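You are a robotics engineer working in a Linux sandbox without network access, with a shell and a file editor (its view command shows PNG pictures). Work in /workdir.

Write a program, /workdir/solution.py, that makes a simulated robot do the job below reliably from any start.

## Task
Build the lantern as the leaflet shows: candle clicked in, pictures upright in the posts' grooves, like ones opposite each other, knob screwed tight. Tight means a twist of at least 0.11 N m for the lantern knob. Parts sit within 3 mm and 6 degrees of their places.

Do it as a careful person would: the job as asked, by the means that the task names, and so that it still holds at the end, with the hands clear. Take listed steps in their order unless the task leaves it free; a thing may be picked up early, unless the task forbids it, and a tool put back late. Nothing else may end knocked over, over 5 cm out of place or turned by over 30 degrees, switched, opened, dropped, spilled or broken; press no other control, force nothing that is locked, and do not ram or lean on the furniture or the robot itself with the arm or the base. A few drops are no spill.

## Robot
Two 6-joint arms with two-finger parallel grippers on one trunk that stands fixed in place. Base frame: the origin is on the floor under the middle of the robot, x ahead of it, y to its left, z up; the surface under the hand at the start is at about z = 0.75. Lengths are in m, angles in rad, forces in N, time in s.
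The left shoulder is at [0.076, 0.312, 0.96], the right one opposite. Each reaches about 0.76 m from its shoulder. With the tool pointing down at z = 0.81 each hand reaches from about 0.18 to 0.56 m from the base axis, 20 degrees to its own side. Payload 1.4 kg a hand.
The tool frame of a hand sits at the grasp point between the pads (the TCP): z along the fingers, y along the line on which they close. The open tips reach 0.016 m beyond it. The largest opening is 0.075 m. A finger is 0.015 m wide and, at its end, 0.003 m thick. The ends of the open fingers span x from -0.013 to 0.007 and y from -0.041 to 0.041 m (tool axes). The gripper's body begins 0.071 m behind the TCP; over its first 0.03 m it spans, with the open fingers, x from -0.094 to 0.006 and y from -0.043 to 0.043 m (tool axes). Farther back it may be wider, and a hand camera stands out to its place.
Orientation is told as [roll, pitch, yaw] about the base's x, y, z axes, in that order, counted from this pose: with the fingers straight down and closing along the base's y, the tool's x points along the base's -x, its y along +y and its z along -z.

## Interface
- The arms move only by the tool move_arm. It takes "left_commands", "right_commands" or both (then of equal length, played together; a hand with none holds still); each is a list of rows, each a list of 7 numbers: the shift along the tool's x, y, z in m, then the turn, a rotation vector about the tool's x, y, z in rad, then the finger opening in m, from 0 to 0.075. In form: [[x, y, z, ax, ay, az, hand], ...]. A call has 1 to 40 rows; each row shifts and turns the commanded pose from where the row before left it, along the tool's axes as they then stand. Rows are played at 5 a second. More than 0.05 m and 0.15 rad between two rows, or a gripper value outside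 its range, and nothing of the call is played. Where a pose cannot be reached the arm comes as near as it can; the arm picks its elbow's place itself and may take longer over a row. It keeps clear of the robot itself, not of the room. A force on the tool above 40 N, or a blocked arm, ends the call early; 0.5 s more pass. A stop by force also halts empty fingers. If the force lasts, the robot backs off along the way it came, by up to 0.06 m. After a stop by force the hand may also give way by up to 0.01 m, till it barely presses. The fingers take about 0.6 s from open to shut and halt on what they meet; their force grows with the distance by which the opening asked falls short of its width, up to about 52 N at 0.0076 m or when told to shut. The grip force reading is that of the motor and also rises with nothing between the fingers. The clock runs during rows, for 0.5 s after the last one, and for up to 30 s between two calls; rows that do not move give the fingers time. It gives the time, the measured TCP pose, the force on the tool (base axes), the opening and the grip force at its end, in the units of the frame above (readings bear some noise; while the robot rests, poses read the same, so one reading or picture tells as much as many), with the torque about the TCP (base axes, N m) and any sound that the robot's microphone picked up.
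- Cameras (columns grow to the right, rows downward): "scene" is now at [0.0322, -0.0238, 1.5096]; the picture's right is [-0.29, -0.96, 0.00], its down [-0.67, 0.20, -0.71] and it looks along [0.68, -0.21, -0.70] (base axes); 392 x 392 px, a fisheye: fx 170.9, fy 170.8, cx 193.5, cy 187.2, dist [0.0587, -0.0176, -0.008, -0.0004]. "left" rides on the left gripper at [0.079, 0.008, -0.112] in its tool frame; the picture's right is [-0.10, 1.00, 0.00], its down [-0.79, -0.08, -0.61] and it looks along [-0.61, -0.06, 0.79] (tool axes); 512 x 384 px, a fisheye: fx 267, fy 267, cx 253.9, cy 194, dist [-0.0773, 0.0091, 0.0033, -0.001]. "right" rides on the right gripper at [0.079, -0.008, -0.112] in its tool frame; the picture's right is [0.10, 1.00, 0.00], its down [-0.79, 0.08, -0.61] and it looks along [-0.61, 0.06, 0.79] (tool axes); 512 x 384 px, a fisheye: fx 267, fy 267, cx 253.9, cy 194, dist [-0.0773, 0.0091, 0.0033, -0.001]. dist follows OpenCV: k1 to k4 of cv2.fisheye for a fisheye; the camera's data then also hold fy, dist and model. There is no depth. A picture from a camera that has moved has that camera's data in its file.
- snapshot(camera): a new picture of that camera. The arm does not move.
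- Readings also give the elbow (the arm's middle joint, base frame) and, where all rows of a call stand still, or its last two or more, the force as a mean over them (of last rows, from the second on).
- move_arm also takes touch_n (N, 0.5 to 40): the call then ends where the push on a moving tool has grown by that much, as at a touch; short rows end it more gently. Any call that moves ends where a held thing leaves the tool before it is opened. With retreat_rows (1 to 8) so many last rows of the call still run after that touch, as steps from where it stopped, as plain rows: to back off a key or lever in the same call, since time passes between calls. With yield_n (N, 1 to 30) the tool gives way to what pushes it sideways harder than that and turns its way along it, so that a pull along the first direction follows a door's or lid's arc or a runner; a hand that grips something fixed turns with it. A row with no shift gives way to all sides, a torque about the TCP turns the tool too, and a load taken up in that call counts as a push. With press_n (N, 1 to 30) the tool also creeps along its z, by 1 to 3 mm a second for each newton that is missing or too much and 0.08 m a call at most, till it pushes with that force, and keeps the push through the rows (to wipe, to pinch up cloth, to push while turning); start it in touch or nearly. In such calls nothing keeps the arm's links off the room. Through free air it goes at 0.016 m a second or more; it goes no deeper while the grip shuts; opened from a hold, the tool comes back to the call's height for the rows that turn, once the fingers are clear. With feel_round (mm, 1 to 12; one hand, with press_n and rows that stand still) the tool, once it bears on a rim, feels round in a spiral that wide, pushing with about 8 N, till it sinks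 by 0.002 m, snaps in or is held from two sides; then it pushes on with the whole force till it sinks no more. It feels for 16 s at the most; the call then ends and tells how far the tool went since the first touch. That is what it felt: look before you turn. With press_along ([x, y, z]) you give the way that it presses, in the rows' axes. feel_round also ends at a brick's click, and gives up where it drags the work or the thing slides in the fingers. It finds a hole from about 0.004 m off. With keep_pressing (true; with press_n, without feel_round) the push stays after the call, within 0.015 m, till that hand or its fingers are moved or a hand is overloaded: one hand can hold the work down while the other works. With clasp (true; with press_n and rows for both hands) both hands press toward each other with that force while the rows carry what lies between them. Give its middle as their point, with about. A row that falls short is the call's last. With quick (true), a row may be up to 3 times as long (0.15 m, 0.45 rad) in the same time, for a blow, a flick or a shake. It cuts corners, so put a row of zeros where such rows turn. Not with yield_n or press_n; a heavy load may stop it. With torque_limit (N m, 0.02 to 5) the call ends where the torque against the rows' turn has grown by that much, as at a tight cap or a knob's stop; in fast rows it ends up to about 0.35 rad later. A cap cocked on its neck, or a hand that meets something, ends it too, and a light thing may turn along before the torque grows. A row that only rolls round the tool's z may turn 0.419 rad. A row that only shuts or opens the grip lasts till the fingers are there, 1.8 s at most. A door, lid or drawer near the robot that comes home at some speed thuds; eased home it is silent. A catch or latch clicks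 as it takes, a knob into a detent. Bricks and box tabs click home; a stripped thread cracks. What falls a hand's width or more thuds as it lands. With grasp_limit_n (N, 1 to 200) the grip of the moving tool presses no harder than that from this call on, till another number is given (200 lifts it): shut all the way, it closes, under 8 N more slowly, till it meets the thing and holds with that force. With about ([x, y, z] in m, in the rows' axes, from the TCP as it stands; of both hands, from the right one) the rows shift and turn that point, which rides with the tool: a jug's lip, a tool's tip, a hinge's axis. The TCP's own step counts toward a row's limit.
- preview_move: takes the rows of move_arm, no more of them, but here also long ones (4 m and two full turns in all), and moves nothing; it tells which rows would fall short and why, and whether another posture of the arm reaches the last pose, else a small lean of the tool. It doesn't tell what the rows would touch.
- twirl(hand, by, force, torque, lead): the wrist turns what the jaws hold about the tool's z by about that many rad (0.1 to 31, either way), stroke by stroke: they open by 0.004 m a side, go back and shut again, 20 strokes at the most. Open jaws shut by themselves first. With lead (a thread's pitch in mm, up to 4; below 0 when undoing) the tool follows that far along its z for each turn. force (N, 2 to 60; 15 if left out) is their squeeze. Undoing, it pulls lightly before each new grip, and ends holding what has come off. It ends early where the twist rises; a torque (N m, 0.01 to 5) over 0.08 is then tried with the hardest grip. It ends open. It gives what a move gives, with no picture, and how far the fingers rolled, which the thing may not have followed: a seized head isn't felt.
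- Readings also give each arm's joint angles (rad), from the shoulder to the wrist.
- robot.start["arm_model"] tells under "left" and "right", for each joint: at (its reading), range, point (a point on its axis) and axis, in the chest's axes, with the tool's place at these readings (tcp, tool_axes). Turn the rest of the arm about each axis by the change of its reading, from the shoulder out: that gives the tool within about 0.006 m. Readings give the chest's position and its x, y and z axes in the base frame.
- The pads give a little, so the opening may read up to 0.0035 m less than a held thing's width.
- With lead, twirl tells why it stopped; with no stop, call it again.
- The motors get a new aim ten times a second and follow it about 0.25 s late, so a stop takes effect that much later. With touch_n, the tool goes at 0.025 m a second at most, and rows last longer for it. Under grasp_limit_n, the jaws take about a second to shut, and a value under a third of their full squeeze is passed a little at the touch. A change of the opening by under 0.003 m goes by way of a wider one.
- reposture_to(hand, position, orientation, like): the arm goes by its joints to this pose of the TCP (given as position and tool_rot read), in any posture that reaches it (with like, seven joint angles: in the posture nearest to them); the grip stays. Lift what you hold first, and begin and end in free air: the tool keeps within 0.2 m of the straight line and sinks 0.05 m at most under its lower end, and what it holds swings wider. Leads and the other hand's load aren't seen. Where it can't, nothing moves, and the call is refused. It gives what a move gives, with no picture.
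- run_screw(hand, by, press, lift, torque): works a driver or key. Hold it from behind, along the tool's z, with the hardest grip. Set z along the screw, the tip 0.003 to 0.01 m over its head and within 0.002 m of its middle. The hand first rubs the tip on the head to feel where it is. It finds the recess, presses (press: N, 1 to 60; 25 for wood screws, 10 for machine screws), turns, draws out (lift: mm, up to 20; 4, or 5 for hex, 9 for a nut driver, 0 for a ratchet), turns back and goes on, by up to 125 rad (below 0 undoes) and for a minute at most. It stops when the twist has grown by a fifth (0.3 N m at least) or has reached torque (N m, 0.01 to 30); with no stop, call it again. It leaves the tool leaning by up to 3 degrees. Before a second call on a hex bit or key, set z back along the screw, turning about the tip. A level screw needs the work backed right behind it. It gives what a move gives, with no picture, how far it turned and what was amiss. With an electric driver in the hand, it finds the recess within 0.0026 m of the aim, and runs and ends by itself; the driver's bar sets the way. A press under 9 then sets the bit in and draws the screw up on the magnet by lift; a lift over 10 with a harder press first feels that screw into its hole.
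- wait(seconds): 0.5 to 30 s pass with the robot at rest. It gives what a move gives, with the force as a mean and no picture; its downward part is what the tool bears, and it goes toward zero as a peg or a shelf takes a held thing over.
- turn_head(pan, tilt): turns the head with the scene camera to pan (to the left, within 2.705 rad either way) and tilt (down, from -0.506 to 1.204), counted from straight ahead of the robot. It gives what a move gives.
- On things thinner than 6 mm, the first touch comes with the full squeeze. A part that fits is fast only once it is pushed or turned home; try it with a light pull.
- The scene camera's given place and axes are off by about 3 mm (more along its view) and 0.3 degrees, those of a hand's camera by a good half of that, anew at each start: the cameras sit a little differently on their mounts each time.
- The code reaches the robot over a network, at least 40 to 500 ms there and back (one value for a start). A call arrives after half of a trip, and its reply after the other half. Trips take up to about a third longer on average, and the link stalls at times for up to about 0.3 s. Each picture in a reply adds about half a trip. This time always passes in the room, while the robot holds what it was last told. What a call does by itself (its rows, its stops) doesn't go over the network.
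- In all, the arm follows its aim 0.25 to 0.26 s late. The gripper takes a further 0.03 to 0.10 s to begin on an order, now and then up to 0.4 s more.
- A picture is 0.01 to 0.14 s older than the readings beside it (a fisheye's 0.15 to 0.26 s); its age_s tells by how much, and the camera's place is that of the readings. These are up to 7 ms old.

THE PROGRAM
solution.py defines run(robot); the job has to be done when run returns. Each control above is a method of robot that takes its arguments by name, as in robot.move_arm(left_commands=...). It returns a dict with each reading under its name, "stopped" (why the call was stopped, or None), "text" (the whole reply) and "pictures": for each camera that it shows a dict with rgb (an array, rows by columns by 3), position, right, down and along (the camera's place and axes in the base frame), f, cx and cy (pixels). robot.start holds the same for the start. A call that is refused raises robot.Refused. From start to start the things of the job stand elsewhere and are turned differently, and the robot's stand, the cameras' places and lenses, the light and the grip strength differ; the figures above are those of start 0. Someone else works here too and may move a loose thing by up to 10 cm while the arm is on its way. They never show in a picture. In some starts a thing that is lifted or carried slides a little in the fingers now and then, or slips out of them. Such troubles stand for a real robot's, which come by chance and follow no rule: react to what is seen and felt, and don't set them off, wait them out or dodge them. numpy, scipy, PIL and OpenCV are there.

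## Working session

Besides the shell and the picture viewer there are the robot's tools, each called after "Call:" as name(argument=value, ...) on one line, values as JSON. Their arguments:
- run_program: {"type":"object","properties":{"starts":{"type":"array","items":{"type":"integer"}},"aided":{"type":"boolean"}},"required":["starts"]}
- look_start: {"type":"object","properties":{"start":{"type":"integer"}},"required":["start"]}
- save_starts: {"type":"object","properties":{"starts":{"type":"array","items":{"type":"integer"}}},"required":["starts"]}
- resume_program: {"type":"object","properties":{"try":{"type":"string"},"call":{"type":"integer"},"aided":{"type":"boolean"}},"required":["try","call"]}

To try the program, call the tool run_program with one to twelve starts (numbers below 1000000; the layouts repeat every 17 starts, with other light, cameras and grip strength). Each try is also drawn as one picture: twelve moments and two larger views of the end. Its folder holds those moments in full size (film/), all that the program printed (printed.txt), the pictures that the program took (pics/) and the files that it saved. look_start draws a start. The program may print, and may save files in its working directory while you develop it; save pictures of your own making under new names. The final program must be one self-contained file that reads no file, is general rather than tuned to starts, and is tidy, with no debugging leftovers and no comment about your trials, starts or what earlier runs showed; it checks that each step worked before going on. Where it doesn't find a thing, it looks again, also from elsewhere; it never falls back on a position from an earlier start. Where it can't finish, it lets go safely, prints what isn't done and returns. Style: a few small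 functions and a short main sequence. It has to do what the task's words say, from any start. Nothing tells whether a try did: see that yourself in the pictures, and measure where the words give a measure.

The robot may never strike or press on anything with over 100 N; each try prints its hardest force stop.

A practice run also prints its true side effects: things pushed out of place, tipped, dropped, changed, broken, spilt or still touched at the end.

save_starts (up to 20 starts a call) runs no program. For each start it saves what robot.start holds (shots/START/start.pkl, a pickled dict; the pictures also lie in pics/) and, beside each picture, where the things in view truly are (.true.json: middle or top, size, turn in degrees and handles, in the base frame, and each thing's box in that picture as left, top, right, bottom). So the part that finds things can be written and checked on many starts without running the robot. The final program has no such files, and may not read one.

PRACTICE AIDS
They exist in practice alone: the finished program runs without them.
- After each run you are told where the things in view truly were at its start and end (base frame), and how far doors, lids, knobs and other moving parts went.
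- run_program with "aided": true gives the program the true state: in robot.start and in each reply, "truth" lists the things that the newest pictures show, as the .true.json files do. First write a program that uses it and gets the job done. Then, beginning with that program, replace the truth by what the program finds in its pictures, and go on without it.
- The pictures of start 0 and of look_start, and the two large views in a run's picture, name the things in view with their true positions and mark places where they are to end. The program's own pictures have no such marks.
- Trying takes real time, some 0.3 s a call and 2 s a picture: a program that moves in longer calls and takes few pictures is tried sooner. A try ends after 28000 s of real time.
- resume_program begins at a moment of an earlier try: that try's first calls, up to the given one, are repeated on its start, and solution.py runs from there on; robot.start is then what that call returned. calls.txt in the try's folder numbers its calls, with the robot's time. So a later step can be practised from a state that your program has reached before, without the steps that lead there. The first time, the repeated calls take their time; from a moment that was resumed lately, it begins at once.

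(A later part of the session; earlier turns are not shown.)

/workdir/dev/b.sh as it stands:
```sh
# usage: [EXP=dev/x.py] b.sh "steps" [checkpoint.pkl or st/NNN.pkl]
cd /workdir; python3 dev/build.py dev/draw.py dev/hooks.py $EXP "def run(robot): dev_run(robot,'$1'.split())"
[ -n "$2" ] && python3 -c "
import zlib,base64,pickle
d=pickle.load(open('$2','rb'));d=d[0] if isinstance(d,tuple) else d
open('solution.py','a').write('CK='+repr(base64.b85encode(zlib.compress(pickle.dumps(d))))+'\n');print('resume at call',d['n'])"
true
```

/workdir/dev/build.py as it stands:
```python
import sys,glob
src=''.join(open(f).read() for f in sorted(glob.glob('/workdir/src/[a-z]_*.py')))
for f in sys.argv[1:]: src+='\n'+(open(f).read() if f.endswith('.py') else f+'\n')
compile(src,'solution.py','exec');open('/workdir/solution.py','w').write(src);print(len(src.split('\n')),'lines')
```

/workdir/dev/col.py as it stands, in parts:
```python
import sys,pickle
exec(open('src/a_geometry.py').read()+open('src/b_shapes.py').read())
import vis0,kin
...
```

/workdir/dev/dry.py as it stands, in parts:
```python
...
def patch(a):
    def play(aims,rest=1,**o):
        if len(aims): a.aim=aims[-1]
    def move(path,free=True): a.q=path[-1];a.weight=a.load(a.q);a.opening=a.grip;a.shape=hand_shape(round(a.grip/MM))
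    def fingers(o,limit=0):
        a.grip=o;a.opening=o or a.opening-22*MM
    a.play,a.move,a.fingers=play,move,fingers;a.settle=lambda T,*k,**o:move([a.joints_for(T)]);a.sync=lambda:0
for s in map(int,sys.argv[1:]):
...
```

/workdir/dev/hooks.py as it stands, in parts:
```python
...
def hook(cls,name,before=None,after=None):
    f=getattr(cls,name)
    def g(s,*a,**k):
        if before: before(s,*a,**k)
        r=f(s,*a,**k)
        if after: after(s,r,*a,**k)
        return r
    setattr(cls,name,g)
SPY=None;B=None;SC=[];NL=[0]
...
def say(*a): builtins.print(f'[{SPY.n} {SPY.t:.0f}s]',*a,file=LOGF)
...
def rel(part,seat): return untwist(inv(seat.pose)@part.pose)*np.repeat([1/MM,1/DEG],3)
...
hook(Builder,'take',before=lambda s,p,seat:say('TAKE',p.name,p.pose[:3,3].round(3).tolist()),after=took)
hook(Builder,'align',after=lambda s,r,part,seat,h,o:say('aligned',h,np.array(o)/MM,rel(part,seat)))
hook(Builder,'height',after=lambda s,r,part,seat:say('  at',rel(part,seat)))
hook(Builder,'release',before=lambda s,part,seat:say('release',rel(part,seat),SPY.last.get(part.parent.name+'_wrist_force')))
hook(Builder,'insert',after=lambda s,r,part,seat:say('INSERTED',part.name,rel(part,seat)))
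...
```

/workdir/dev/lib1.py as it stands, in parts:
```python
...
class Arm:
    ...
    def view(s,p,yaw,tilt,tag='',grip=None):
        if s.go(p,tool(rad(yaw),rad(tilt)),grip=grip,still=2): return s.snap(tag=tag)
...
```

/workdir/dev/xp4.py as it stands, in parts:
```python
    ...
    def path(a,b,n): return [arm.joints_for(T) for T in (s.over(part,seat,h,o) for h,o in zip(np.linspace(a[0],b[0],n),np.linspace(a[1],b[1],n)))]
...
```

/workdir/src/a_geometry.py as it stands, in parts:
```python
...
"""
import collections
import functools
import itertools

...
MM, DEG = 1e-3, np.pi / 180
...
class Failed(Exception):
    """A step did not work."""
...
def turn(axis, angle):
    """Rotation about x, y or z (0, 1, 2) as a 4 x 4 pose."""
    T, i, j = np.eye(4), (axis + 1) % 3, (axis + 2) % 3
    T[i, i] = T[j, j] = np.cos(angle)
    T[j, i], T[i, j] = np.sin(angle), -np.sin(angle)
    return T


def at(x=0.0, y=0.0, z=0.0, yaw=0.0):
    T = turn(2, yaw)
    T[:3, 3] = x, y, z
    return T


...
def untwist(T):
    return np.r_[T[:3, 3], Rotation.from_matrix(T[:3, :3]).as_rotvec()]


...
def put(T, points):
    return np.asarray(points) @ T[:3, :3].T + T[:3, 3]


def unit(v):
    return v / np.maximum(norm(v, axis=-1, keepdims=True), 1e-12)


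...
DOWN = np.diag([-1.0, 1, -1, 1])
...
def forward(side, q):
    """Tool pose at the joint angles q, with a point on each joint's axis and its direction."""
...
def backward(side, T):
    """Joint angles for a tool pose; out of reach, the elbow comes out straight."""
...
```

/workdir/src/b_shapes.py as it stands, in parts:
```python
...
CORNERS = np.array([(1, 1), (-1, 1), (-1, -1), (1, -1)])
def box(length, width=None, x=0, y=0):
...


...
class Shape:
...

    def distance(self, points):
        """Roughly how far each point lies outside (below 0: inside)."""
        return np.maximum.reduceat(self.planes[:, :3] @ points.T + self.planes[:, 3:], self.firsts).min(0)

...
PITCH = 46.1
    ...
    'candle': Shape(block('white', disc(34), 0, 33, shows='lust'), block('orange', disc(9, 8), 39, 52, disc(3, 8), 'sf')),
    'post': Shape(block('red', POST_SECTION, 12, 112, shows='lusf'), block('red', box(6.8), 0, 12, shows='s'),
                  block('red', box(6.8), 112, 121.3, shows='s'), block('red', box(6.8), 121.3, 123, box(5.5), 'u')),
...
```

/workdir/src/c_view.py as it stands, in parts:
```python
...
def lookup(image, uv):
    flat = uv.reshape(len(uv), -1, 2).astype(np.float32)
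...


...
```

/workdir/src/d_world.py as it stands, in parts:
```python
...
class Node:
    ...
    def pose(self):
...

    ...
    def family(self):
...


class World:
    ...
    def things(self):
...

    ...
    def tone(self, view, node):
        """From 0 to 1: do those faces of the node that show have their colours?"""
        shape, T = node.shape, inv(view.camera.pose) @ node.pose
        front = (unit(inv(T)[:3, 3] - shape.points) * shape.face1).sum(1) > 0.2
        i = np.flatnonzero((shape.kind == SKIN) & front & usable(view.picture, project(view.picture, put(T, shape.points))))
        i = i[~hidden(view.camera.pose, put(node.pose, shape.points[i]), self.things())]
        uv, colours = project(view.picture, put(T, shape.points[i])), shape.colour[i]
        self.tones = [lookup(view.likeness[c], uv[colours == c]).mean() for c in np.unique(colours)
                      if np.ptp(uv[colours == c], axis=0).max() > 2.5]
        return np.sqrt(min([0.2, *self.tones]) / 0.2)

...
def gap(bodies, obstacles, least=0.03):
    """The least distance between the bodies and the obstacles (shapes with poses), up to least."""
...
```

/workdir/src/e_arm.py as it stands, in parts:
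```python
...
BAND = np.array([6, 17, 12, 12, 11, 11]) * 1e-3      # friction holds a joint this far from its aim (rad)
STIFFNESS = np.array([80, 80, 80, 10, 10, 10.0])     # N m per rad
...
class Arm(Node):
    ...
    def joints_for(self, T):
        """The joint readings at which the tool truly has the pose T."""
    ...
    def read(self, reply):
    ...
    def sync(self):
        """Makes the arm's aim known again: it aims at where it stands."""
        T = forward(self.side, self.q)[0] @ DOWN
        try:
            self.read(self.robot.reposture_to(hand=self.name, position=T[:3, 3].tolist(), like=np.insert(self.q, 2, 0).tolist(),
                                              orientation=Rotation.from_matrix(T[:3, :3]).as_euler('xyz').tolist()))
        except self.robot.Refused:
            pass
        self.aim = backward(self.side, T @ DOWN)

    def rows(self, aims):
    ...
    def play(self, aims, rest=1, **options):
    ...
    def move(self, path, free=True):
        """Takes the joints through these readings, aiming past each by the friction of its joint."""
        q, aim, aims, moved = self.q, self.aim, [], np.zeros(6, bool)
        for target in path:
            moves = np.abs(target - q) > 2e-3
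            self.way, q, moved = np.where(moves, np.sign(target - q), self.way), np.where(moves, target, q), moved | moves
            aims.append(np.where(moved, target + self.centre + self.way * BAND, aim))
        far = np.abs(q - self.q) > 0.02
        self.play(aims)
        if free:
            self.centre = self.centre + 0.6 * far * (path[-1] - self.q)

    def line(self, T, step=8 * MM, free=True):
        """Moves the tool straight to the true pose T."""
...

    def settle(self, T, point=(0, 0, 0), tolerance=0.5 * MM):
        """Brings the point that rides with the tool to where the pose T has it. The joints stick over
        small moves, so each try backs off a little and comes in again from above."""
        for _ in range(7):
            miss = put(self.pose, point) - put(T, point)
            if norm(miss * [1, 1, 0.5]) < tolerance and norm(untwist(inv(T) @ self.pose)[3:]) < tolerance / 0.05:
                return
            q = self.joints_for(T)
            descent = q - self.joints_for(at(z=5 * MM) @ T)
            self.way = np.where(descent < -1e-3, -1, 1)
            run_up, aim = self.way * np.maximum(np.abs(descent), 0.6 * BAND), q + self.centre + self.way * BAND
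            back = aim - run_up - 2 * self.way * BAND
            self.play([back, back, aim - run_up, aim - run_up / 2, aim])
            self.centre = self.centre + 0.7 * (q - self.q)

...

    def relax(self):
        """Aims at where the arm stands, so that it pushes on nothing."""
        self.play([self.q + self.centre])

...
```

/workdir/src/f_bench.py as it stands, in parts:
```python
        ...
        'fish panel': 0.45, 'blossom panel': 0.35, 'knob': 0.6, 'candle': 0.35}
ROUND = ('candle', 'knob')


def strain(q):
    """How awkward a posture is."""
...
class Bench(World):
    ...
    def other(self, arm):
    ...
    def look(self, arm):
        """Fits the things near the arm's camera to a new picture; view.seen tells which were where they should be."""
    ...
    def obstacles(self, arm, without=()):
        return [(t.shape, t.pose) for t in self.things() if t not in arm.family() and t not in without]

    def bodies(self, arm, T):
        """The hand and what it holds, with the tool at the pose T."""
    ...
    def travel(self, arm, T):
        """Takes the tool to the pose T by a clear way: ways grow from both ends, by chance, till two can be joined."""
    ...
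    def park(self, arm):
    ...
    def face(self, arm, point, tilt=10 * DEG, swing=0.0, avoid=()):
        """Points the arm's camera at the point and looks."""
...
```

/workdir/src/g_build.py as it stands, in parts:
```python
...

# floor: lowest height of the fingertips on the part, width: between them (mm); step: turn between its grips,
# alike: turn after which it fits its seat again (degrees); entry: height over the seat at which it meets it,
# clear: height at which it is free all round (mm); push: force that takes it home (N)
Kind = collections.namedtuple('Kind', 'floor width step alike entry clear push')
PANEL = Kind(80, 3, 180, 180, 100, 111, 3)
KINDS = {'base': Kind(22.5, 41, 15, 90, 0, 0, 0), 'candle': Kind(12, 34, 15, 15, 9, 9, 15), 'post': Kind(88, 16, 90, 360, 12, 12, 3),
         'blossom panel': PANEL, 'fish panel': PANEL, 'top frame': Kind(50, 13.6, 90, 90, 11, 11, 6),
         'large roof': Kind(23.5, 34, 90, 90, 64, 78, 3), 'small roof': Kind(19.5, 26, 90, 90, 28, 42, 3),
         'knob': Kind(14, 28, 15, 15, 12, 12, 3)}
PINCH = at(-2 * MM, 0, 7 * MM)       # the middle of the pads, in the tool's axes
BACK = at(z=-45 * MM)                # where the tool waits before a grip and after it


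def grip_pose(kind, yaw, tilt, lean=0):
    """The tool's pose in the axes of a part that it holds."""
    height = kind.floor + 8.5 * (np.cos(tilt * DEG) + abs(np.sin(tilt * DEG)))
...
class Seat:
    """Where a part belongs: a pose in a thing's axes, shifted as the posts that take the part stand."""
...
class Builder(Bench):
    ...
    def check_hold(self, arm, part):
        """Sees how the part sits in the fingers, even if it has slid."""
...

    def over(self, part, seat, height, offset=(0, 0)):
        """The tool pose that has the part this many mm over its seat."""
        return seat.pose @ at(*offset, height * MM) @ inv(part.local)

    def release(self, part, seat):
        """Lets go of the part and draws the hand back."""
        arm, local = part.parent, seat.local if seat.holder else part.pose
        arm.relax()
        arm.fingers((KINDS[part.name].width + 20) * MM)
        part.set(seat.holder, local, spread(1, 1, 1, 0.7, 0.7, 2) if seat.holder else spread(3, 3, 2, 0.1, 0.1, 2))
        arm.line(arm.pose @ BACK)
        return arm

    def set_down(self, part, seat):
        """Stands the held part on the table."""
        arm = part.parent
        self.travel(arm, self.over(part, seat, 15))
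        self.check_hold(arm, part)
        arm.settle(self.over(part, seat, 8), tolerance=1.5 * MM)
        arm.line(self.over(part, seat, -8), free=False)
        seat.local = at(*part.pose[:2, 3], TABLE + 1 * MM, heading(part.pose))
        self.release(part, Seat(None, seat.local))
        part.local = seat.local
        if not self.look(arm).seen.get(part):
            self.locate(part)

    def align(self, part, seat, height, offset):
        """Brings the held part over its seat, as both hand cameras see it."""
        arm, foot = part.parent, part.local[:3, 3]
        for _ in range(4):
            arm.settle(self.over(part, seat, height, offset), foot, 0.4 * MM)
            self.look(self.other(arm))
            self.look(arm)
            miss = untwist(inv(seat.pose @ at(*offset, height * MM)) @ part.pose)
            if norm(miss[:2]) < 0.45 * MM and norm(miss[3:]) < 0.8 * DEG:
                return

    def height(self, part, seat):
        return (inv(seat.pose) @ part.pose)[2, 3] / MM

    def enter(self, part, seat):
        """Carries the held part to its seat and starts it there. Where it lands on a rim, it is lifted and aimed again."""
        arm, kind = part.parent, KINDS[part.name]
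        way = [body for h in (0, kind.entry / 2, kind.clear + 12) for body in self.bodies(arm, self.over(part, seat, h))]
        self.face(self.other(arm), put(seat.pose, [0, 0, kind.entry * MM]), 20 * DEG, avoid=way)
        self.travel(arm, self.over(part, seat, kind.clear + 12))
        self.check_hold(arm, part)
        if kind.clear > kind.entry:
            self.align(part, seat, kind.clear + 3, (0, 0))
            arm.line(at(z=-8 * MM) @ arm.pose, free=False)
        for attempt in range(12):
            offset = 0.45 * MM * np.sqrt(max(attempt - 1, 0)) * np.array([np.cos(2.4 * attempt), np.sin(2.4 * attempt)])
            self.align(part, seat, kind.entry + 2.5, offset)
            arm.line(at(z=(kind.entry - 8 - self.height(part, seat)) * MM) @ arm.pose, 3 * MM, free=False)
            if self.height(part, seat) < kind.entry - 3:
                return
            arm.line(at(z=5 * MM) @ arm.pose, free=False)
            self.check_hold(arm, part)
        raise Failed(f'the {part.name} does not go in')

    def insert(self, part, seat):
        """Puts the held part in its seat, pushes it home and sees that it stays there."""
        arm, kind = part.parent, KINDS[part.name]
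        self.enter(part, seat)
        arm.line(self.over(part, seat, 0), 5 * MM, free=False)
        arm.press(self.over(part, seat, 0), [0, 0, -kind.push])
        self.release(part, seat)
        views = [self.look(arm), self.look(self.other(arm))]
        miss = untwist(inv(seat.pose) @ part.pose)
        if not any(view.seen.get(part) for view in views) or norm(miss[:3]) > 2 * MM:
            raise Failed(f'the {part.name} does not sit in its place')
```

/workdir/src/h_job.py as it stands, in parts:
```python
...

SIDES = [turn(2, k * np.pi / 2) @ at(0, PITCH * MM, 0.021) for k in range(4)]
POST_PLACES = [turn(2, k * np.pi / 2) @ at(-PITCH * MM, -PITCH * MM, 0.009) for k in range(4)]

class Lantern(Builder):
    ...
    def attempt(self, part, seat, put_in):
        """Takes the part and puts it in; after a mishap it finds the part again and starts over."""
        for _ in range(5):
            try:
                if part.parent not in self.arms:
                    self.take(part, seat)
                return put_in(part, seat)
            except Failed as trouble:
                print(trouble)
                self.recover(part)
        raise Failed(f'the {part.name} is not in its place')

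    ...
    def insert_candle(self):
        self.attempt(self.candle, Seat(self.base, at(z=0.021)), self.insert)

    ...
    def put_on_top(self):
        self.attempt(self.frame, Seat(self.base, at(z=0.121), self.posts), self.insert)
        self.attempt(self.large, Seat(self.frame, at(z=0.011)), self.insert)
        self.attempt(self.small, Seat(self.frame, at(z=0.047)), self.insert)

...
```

```bash
cd /workdir; cp -r src dev/src_v1; python3 - <<'E'
import re
def sub(f,a,b,n=1):
    s=open(f).read();assert s.count(a)>=1,(f,a);open(f,'w').write(s.replace(a,b))
def between(f,a,b,new):
    s=open(f).read();i=s.index(a);j=s.index(b,i) if b else len(s);open(f,'w').write(s[:i]+new+s[j:])
open('dev/ed.py','w').write('''def sub(f,a,b):
    f='/workdir/'+f;s=open(f).read();assert s.count(a)>=1,(f,a);open(f,'w').write(s.replace(a,b))
def between(f,a,b,new):
    f='/workdir/'+f;s=open(f).read();i=s.index(a);j=s.index(b,i) if b else len(s);open(f,'w').write(s[:i]+new+s[j:])
''')
sub('src/a_geometry.py','import collections\n','import collections\nimport copy\n')
sub('src/b_shapes.py','''    def distance(self, points):''','''    def grown(self, margin):
        shape = copy.copy(self)
        shape.planes, shape.radius = self.planes - [0, 0, 0, margin], self.radius + margin
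        return shape

    def distance(self, points):''')
sub('src/b_shapes.py',"POST_SECTION, 12, 112","POST_SECTION, 11.3, 112")
sub('src/b_shapes.py',"box(6.8), 0, 12,","box(6.8), 0, 11.3,")
sub('src/d_world.py','''        self.tones = [lookup(view.likeness[c], uv[colours == c]).mean() for c in np.unique(colours)
                      if np.ptp(uv[colours == c], axis=0).max() > 2.5]
        return np.sqrt(min([0.2, *self.tones]) / 0.2)''','''        tones = [lookup(view.likeness[c], uv[colours == c]).mean() for c in np.unique(colours)
                 if np.ptp(uv[colours == c], axis=0).max() > 2.5]
        return np.sqrt(min([0.2, *tones]) / 0.2)''')
f='src/e_arm.py'
sub(f,"        self.aim = backward(self.side, T @ DOWN)\n","        self.aim, self.centre = backward(self.side, T @ DOWN), np.zeros(6)\n")
sub(f,"far = np.abs(q - self.q) > 0.02","far = np.abs(q - self.q) > 0.04")
sub(f,"0.6 * far *","0.4 * far *")
between(f,"    def settle(","    def relax(",'''    def settle(self, T, point, tolerance=1 * MM):
        """Brings the point that rides with the tool to where the pose T has it. The joints stick over
        small moves, so each try backs off a little and comes in again from above."""
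        for _ in range(4):
            miss = put(self.pose, point) - put(T, point)
            if norm(miss * [1, 1, 0.5]) < tolerance and norm(untwist(inv(T) @ self.pose)[3:]) < tolerance / 0.07:
                return
            q = self.joints_for(T)
            descent = q - self.joints_for(at(z=5 * MM) @ T)
            self.way = np.where(descent < -1e-3, -1, 1)
            run_up, aim = self.way * np.maximum(np.abs(descent), 0.6 * BAND), q + self.centre + self.way * BAND
            back = aim - run_up - 2 * self.way * BAND
            self.play([back, back, aim - run_up, aim - run_up / 2, aim])
            self.centre = self.centre + 0.45 * (q - self.q)

    def press(self, point, *stages, rows=5):
        """Each stage is a pose and a force: the arm aims as far beyond the pose as makes the point
        that rides with the tool push with that force."""
        aims = [self.aim]
        for T, force in stages:
            q = self.joints_for(T)
            _, points, axes = forward(self.side, q)
            give = np.cross(axes, put(T, point) - points) @ force / STIFFNESS
            aims += list(np.linspace(aims[-1], q + self.centre + give + np.clip(give, -BAND, BAND), rows + 1)[1:])
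        self.play(aims[1:])

''')
f='src/f_bench.py'
sub(f,"        return [(t.shape, t.pose) for t in self.things() if t not in arm.family() and t not in without]",
"""        return [(t.shape.grown(ELBOW_ROOM) if t in self.arms else t.shape, t.pose)
                for t in self.things() if t not in arm.family() and t not in without]""")
sub(f,"ROUND = ('candle', 'knob')\n","ROUND = ('candle', 'knob')\nELBOW_ROOM = 35 * MM       # the robot keeps its hands this much farther apart than their shapes ask\n")
f='src/g_build.py'
between(f,"# floor: lowest","PINCH =",'''# floor: lowest height of the fingertips on the part, width: between them (mm); step: turn between its grips,
# alike: turn after which it fits its seat again (degrees); entry: height over the seat at which it meets it,
# clear: height at which it is free all round (mm); push: force that takes it home (N).
# A close fit is started askew: the part leans by cock (degrees in x and y), so that its corner (mm) dips in
# first, this far short of its place (mm), and is dragged (N) till that corner meets the walls.
Kind = collections.namedtuple('Kind', 'floor width step alike entry clear push corner cock short drag',
                              defaults=[(0, 0, 0), (0, 0), (0, 0), (0, 0)])
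PANEL = Kind(80, 3, 180, 180, 100.5, 112, 3, (0, 1.5, 0), (0, 9), (0, 1.5), (0, 1))
KINDS = {'base': Kind(22.5, 41, 15, 90, 0, 0, 0), 'candle': Kind(12, 34, 15, 15, 8, 9, 15),
         'post': Kind(88, 16, 90, 360, 11, 11, 3, (3.4, 3.4, 0), (7, 7), (2.5, 2.5), (1, 1)),
         'blossom panel': PANEL, 'fish panel': PANEL, 'top frame': Kind(50, 13.6, 90, 90, 11, 11, 6),
         'large roof': Kind(23.5, 34, 90, 90, 42, 78, 3, (-7, -7, 22), (-4, -4), (2, 2), (0.5, 0.5)),
         'small roof': Kind(19.5, 26, 90, 90, 10, 42, 3, (-7, -7, 18), (-4, -4), (2, 2), (0.5, 0.5)),
         'knob': Kind(14, 28, 15, 15, 12, 12, 3)}
''')
sub(f,"arm.settle(self.over(part, seat, 8), tolerance=1.5 * MM)","arm.settle(self.over(part, seat, 8), part.local[:3, 3], 1.5 * MM)")
between(f,"    def over(","    def release(",'''    def over(self, part, seat, height):
        """The tool pose that has the part this many mm over its seat."""
        return seat.pose @ at(z=height * MM) @ inv(part.local)

    def askew(self, part, seat, side, height, short=1.0):
        """The tool pose that has the part leaning to this side, with its corner this many mm over the rim."""
        kind = KINDS[part.name]
        corner, (x, y) = at(*np.r_[side, 1] * kind.corner * MM), side * kind.cock * DEG
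        place = at(*-short * side * kind.short * MM, (kind.entry + height) * MM)
        return seat.pose @ place @ corner @ turn(1, x) @ turn(0, -y) @ inv(part.local @ corner)

''')
between(f,"    def align(",None,'''    def height(self, part, seat):
        return (inv(seat.pose) @ part.pose)[2, 3] / MM

    def sides(self, part, seat):
        """The sides to which the part can be dragged, the best first: away from the shoulder it slides most easily."""
        arm, obstacles = part.parent, self.obstacles(part.parent, [self.other(part.parent)])
        outward = put(inv(seat.pose), [0.06, 0.3 * arm.side, 0])[:2]

        def cost(side):
            T = self.askew(part, seat, side, 0)
            return (min(strain(arm.joints_for(T)), 9) + 3 * unit(side * KINDS[part.name].drag) @ unit(outward)
                    + 9 * (gap(self.bodies(arm, T)[:1], obstacles) < 3 * MM))
        return sorted(CORNERS, key=cost)

    def align(self, part, seat, side, height):
        """Brings the held part askew over its seat, as both hand cameras see it."""
        arm, corner = part.parent, put(part.local, np.multiply(KINDS[part.name].corner, [0, 0, MM]))
        for _ in range(3):
            arm.settle(self.askew(part, seat, side, height), corner)
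            self.look(self.other(arm))
            self.check_hold(arm, part)
            corner = put(part.local, np.multiply(KINDS[part.name].corner, [0, 0, MM]))
            if norm((put(arm.pose, corner) - put(self.askew(part, seat, side, height), corner))[:2]) < 1.1 * MM:
                return

    def start(self, part, seat, side):
        """Sets the part down on the rim, drags it to the walls and stands it up; if it doesn't sink, stirs it."""
        arm, kind = part.parent, KINDS[part.name]
        corner = put(part.local, np.r_[side, 1] * kind.corner * MM)
        down, drag = np.array([0, 0, -2.0]), seat.pose[:3, :2] @ (side * kind.drag)
        rise = (put(arm.pose, corner) - put(self.askew(part, seat, side, 0), corner))[2]
        arm.line(at(z=-rise - 2 * MM) @ arm.pose, 3 * MM, free=False)
        sunk = self.over(part, seat, kind.entry - 4)
        arm.press(corner, (self.askew(part, seat, side, -2, 0), down + drag), (sunk, down + 0.7 * drag), (sunk, down + drag / 2))
        if self.height(part, seat) > kind.entry - 3:
            arm.press(corner, *[(seat.pose @ turn(2, 2.5 * DEG * np.sin(1.6 * a)) @ inv(seat.pose) @ sunk,
                                 down + drag / 3 + 0.07 * a * np.array([np.cos(a), np.sin(a), 0])) for a in np.arange(0, 13, 0.8)], rows=2)
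        arm.relax()
        return self.height(part, seat) < kind.entry - 3

    def enter(self, part, seat):
        """Carries the held part to its seat and starts it there. Where it stays on the rim, it is lifted and aimed again."""
        arm, kind, sides = part.parent, KINDS[part.name], self.sides(part, seat)
        poses = [self.over(part, seat, h) for h in (0, kind.entry / 2, kind.clear + 12)] + [self.askew(part, seat, s, 3) for s in sides[:2]]
        way = [(shape.grown(ELBOW_ROOM), T) for pose in poses for shape, T in self.bodies(arm, pose)[:1]]
        self.face(self.other(arm), put(seat.pose, [0, 0, kind.entry * MM]), 20 * DEG, avoid=way + self.bodies(arm, poses[2]))
        self.travel(arm, self.over(part, seat, kind.clear + 12))
        self.check_hold(arm, part)
        for attempt in range(8):
            side = sides[attempt % 3 == 2]
            if kind.clear > kind.entry + 3:
                arm.line(self.askew(part, seat, side, kind.clear - kind.entry + 6))
                self.align(part, seat, side, kind.clear - kind.entry + 3)
            else:
                arm.line(self.askew(part, seat, side, 6))
                self.align(part, seat, side, 3)
            if self.start(part, seat, side):
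                return
            arm.line(at(z=(kind.clear + 8 - self.height(part, seat)) * MM) @ arm.pose, free=False)
            self.check_hold(arm, part)
        raise Failed(f'the {part.name} does not go in')

    def insert(self, part, seat):
        """Puts the held part in its seat, pushes it home and sees that it stays there."""
        arm, kind = part.parent, KINDS[part.name]
        self.enter(part, seat)
        arm.line(self.over(part, seat, 0), 5 * MM, free=False)
        arm.press(part.local[:3, 3], (self.over(part, seat, 0), [0, 0, -kind.push]))
        self.release(part, seat)
        views = [self.look(arm), self.look(self.other(arm))]
        miss = untwist(inv(seat.pose) @ part.pose)
        if not any(view.seen.get(part) for view in views) or norm(miss[:3]) > 2 * MM:
            raise Failed(f'the {part.name} does not sit in its place')
''')
f='src/h_job.py'
sub(f,"-PITCH * MM, 0.009)","-PITCH * MM, 0.0102)")
sub(f,"at(0, PITCH * MM, 0.021)","at(0, PITCH * MM, 0.0215)")
sub(f,"Seat(self.base, at(z=0.021))","Seat(self.base, at(z=0.022))")
sub(f,"at(z=0.121)","at(z=0.122)")
f='dev/hooks.py'
between(f,"hook(Builder,'align'","hook(Builder,'release'","""hook(Builder,'align',after=lambda s,r,part,seat,side,h:(CUR.__setitem__(slice(None),[part,seat]),say('aligned',side,h,'miss',untwist(inv(s.askew(part,seat,side,h)@part.local)@part.pose)*np.repeat([1/MM,1/DEG],3))))
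CUR=[]
hook(Arm,'press',after=lambda s,r,*a,**k:CUR and say('  pressed',len(a)-1,rel(*CUR),SPY.last.get(s.name+'_wrist_force')))
hook(Builder,'start',after=lambda s,r,part,seat,side:say('  START',part.name,r,rel(part,seat)))
""")
E
grep -n "sides\[attempt" src/g_build.py; sed -i 's/side = sides\[attempt % 3 == 2\]/side = sides[int(attempt % 3 == 2)]/' src/g_build.py
sed -i 's/a.play,a.move,a.fingers=play,move,fingers;/a.play,a.move,a.fingers=play,move,fingers;a.press=lambda p,*st,**o:move([a.joints_for(st[-1][0])]);/' dev/dry.py
(python3 dev/dry.py 1 3 &  python3 dev/dry.py 0 5; wait)
```

```text
197:            side = sides[attempt % 3 == 2]
0: base:r1.1 t30 36>55 @ [0.41 0.01] 10 0.5 candl:l1.3 t20 -29>-50 post:l1.3 t30 0>-80 post:l1.1 t25 0>-80 post:l1.1 t25 0>-80 post:l1.1 t25 0>-80 bloss:l1.8 t30 -90>-80 bloss:l6.3 t25 -90>-80 fish :l2.1 t30 -90>10 fish :l2.4 t25 -90>10 top f:r1.1 t25 -3>10 large:r1.3 t30 -4>10 small:r1.2 t30 -3>10 knob:r1.1 t30 -19>55 [20s 126]
1: base:r1.0 t20 34>45 @ [0.34 0.02] 0 0.4 candl:l1.6 t20 -90>-45 post:l1.1 t25 -1>0 post:l1.1 t25 -1>0 post:l1.1 t25 -1>0 post:l1.1 t25 -1>0 bloss:l1.6 t20 -91>0 bloss:l1.7 t25 -91>0 fish :l1.6 t25 -91>-90 fish :l1.7 t25 -91>-90 top f:r1.4 t20 13>90 large:r1.3 t30 0>90 small:r1.2 t25 0>90 knob:r1.5 t30 -86>45 [24s 122]
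5: base:r1.2 t20 18>55 @ [ 0.28 -0.14] -20 0.5 candl:r4.0 t10 35>55 post:l1.5 t30 -93>-20the right camera finds no place to look from
  FAILED give up [10s 17]
3: base:l1.0 t30 -56>-40 @ [ 0.36 -0.07] -10 0.5 candl:l1.5 t30 -59>-55 post:l1.3 t30 -2>-10 post:l1.2 t30 -2>-10 post:l1.2 t25 -2>-10 post:l1.1 t25 -2>-10 bloss:l1.4 t25 -92>-10 bloss:l2.1 t35 -92>-10 fish :l1.5 t25 -92>-100 fish :l2.1 t35 -92>-100 top f:r1.2 t25 1>80 large:r1.2 t30 1>80 small:r1.2 t30 1>80 knob:r1.1 t30 -31>35 [23s 122]
```

```bash
cd /workdir; python3 - <<'E'
import sys;sys.path.insert(0,'dev')
from ed import *
sub('src/g_build.py',"""        self.face(self.other(arm), put(seat.pose, [0, 0, kind.entry * MM]), 20 * DEG, avoid=way + self.bodies(arm, poses[2]))
""","""        try:
            self.face(self.other(arm), put(seat.pose, [0, 0, (kind.entry + kind.corner[2]) * MM]), 20 * DEG, avoid=way + self.bodies(arm, poses[2]))
        except Failed:
            self.park(self.other(arm))
""")
sub('src/h_job.py',"for _ in range(5):","for _ in range(2):")
E
python3 dev/dry.py 5; sh dev/b.sh "survey place_base insert_candle insert_posts insert_panels put_on_top screw_knob"
```

```text
5: base:r1.2 t20 18>55 @ [ 0.28 -0.14] -20 0.5 candl:r4.0 t10 35>55 post:l1.5 t30 -93>-20 post:l1.2 t25 -3>-20 post:l1.2 t25 -3>-110 post:l1.2 t25 -93>-110 bloss:l1.4 t25 -93>-20 bloss:l2.0 t35 -93>-20 fish :l1.4 t30 -93>-110 fish :l2.2 t40 -93>-110 top f:r1.5 t20 -90>70 large:r1.2 t25 0>70 small:r1.2 t25 0>70 knob:r1.2 t30 -14>25 [31s 118]
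1296 lines
```

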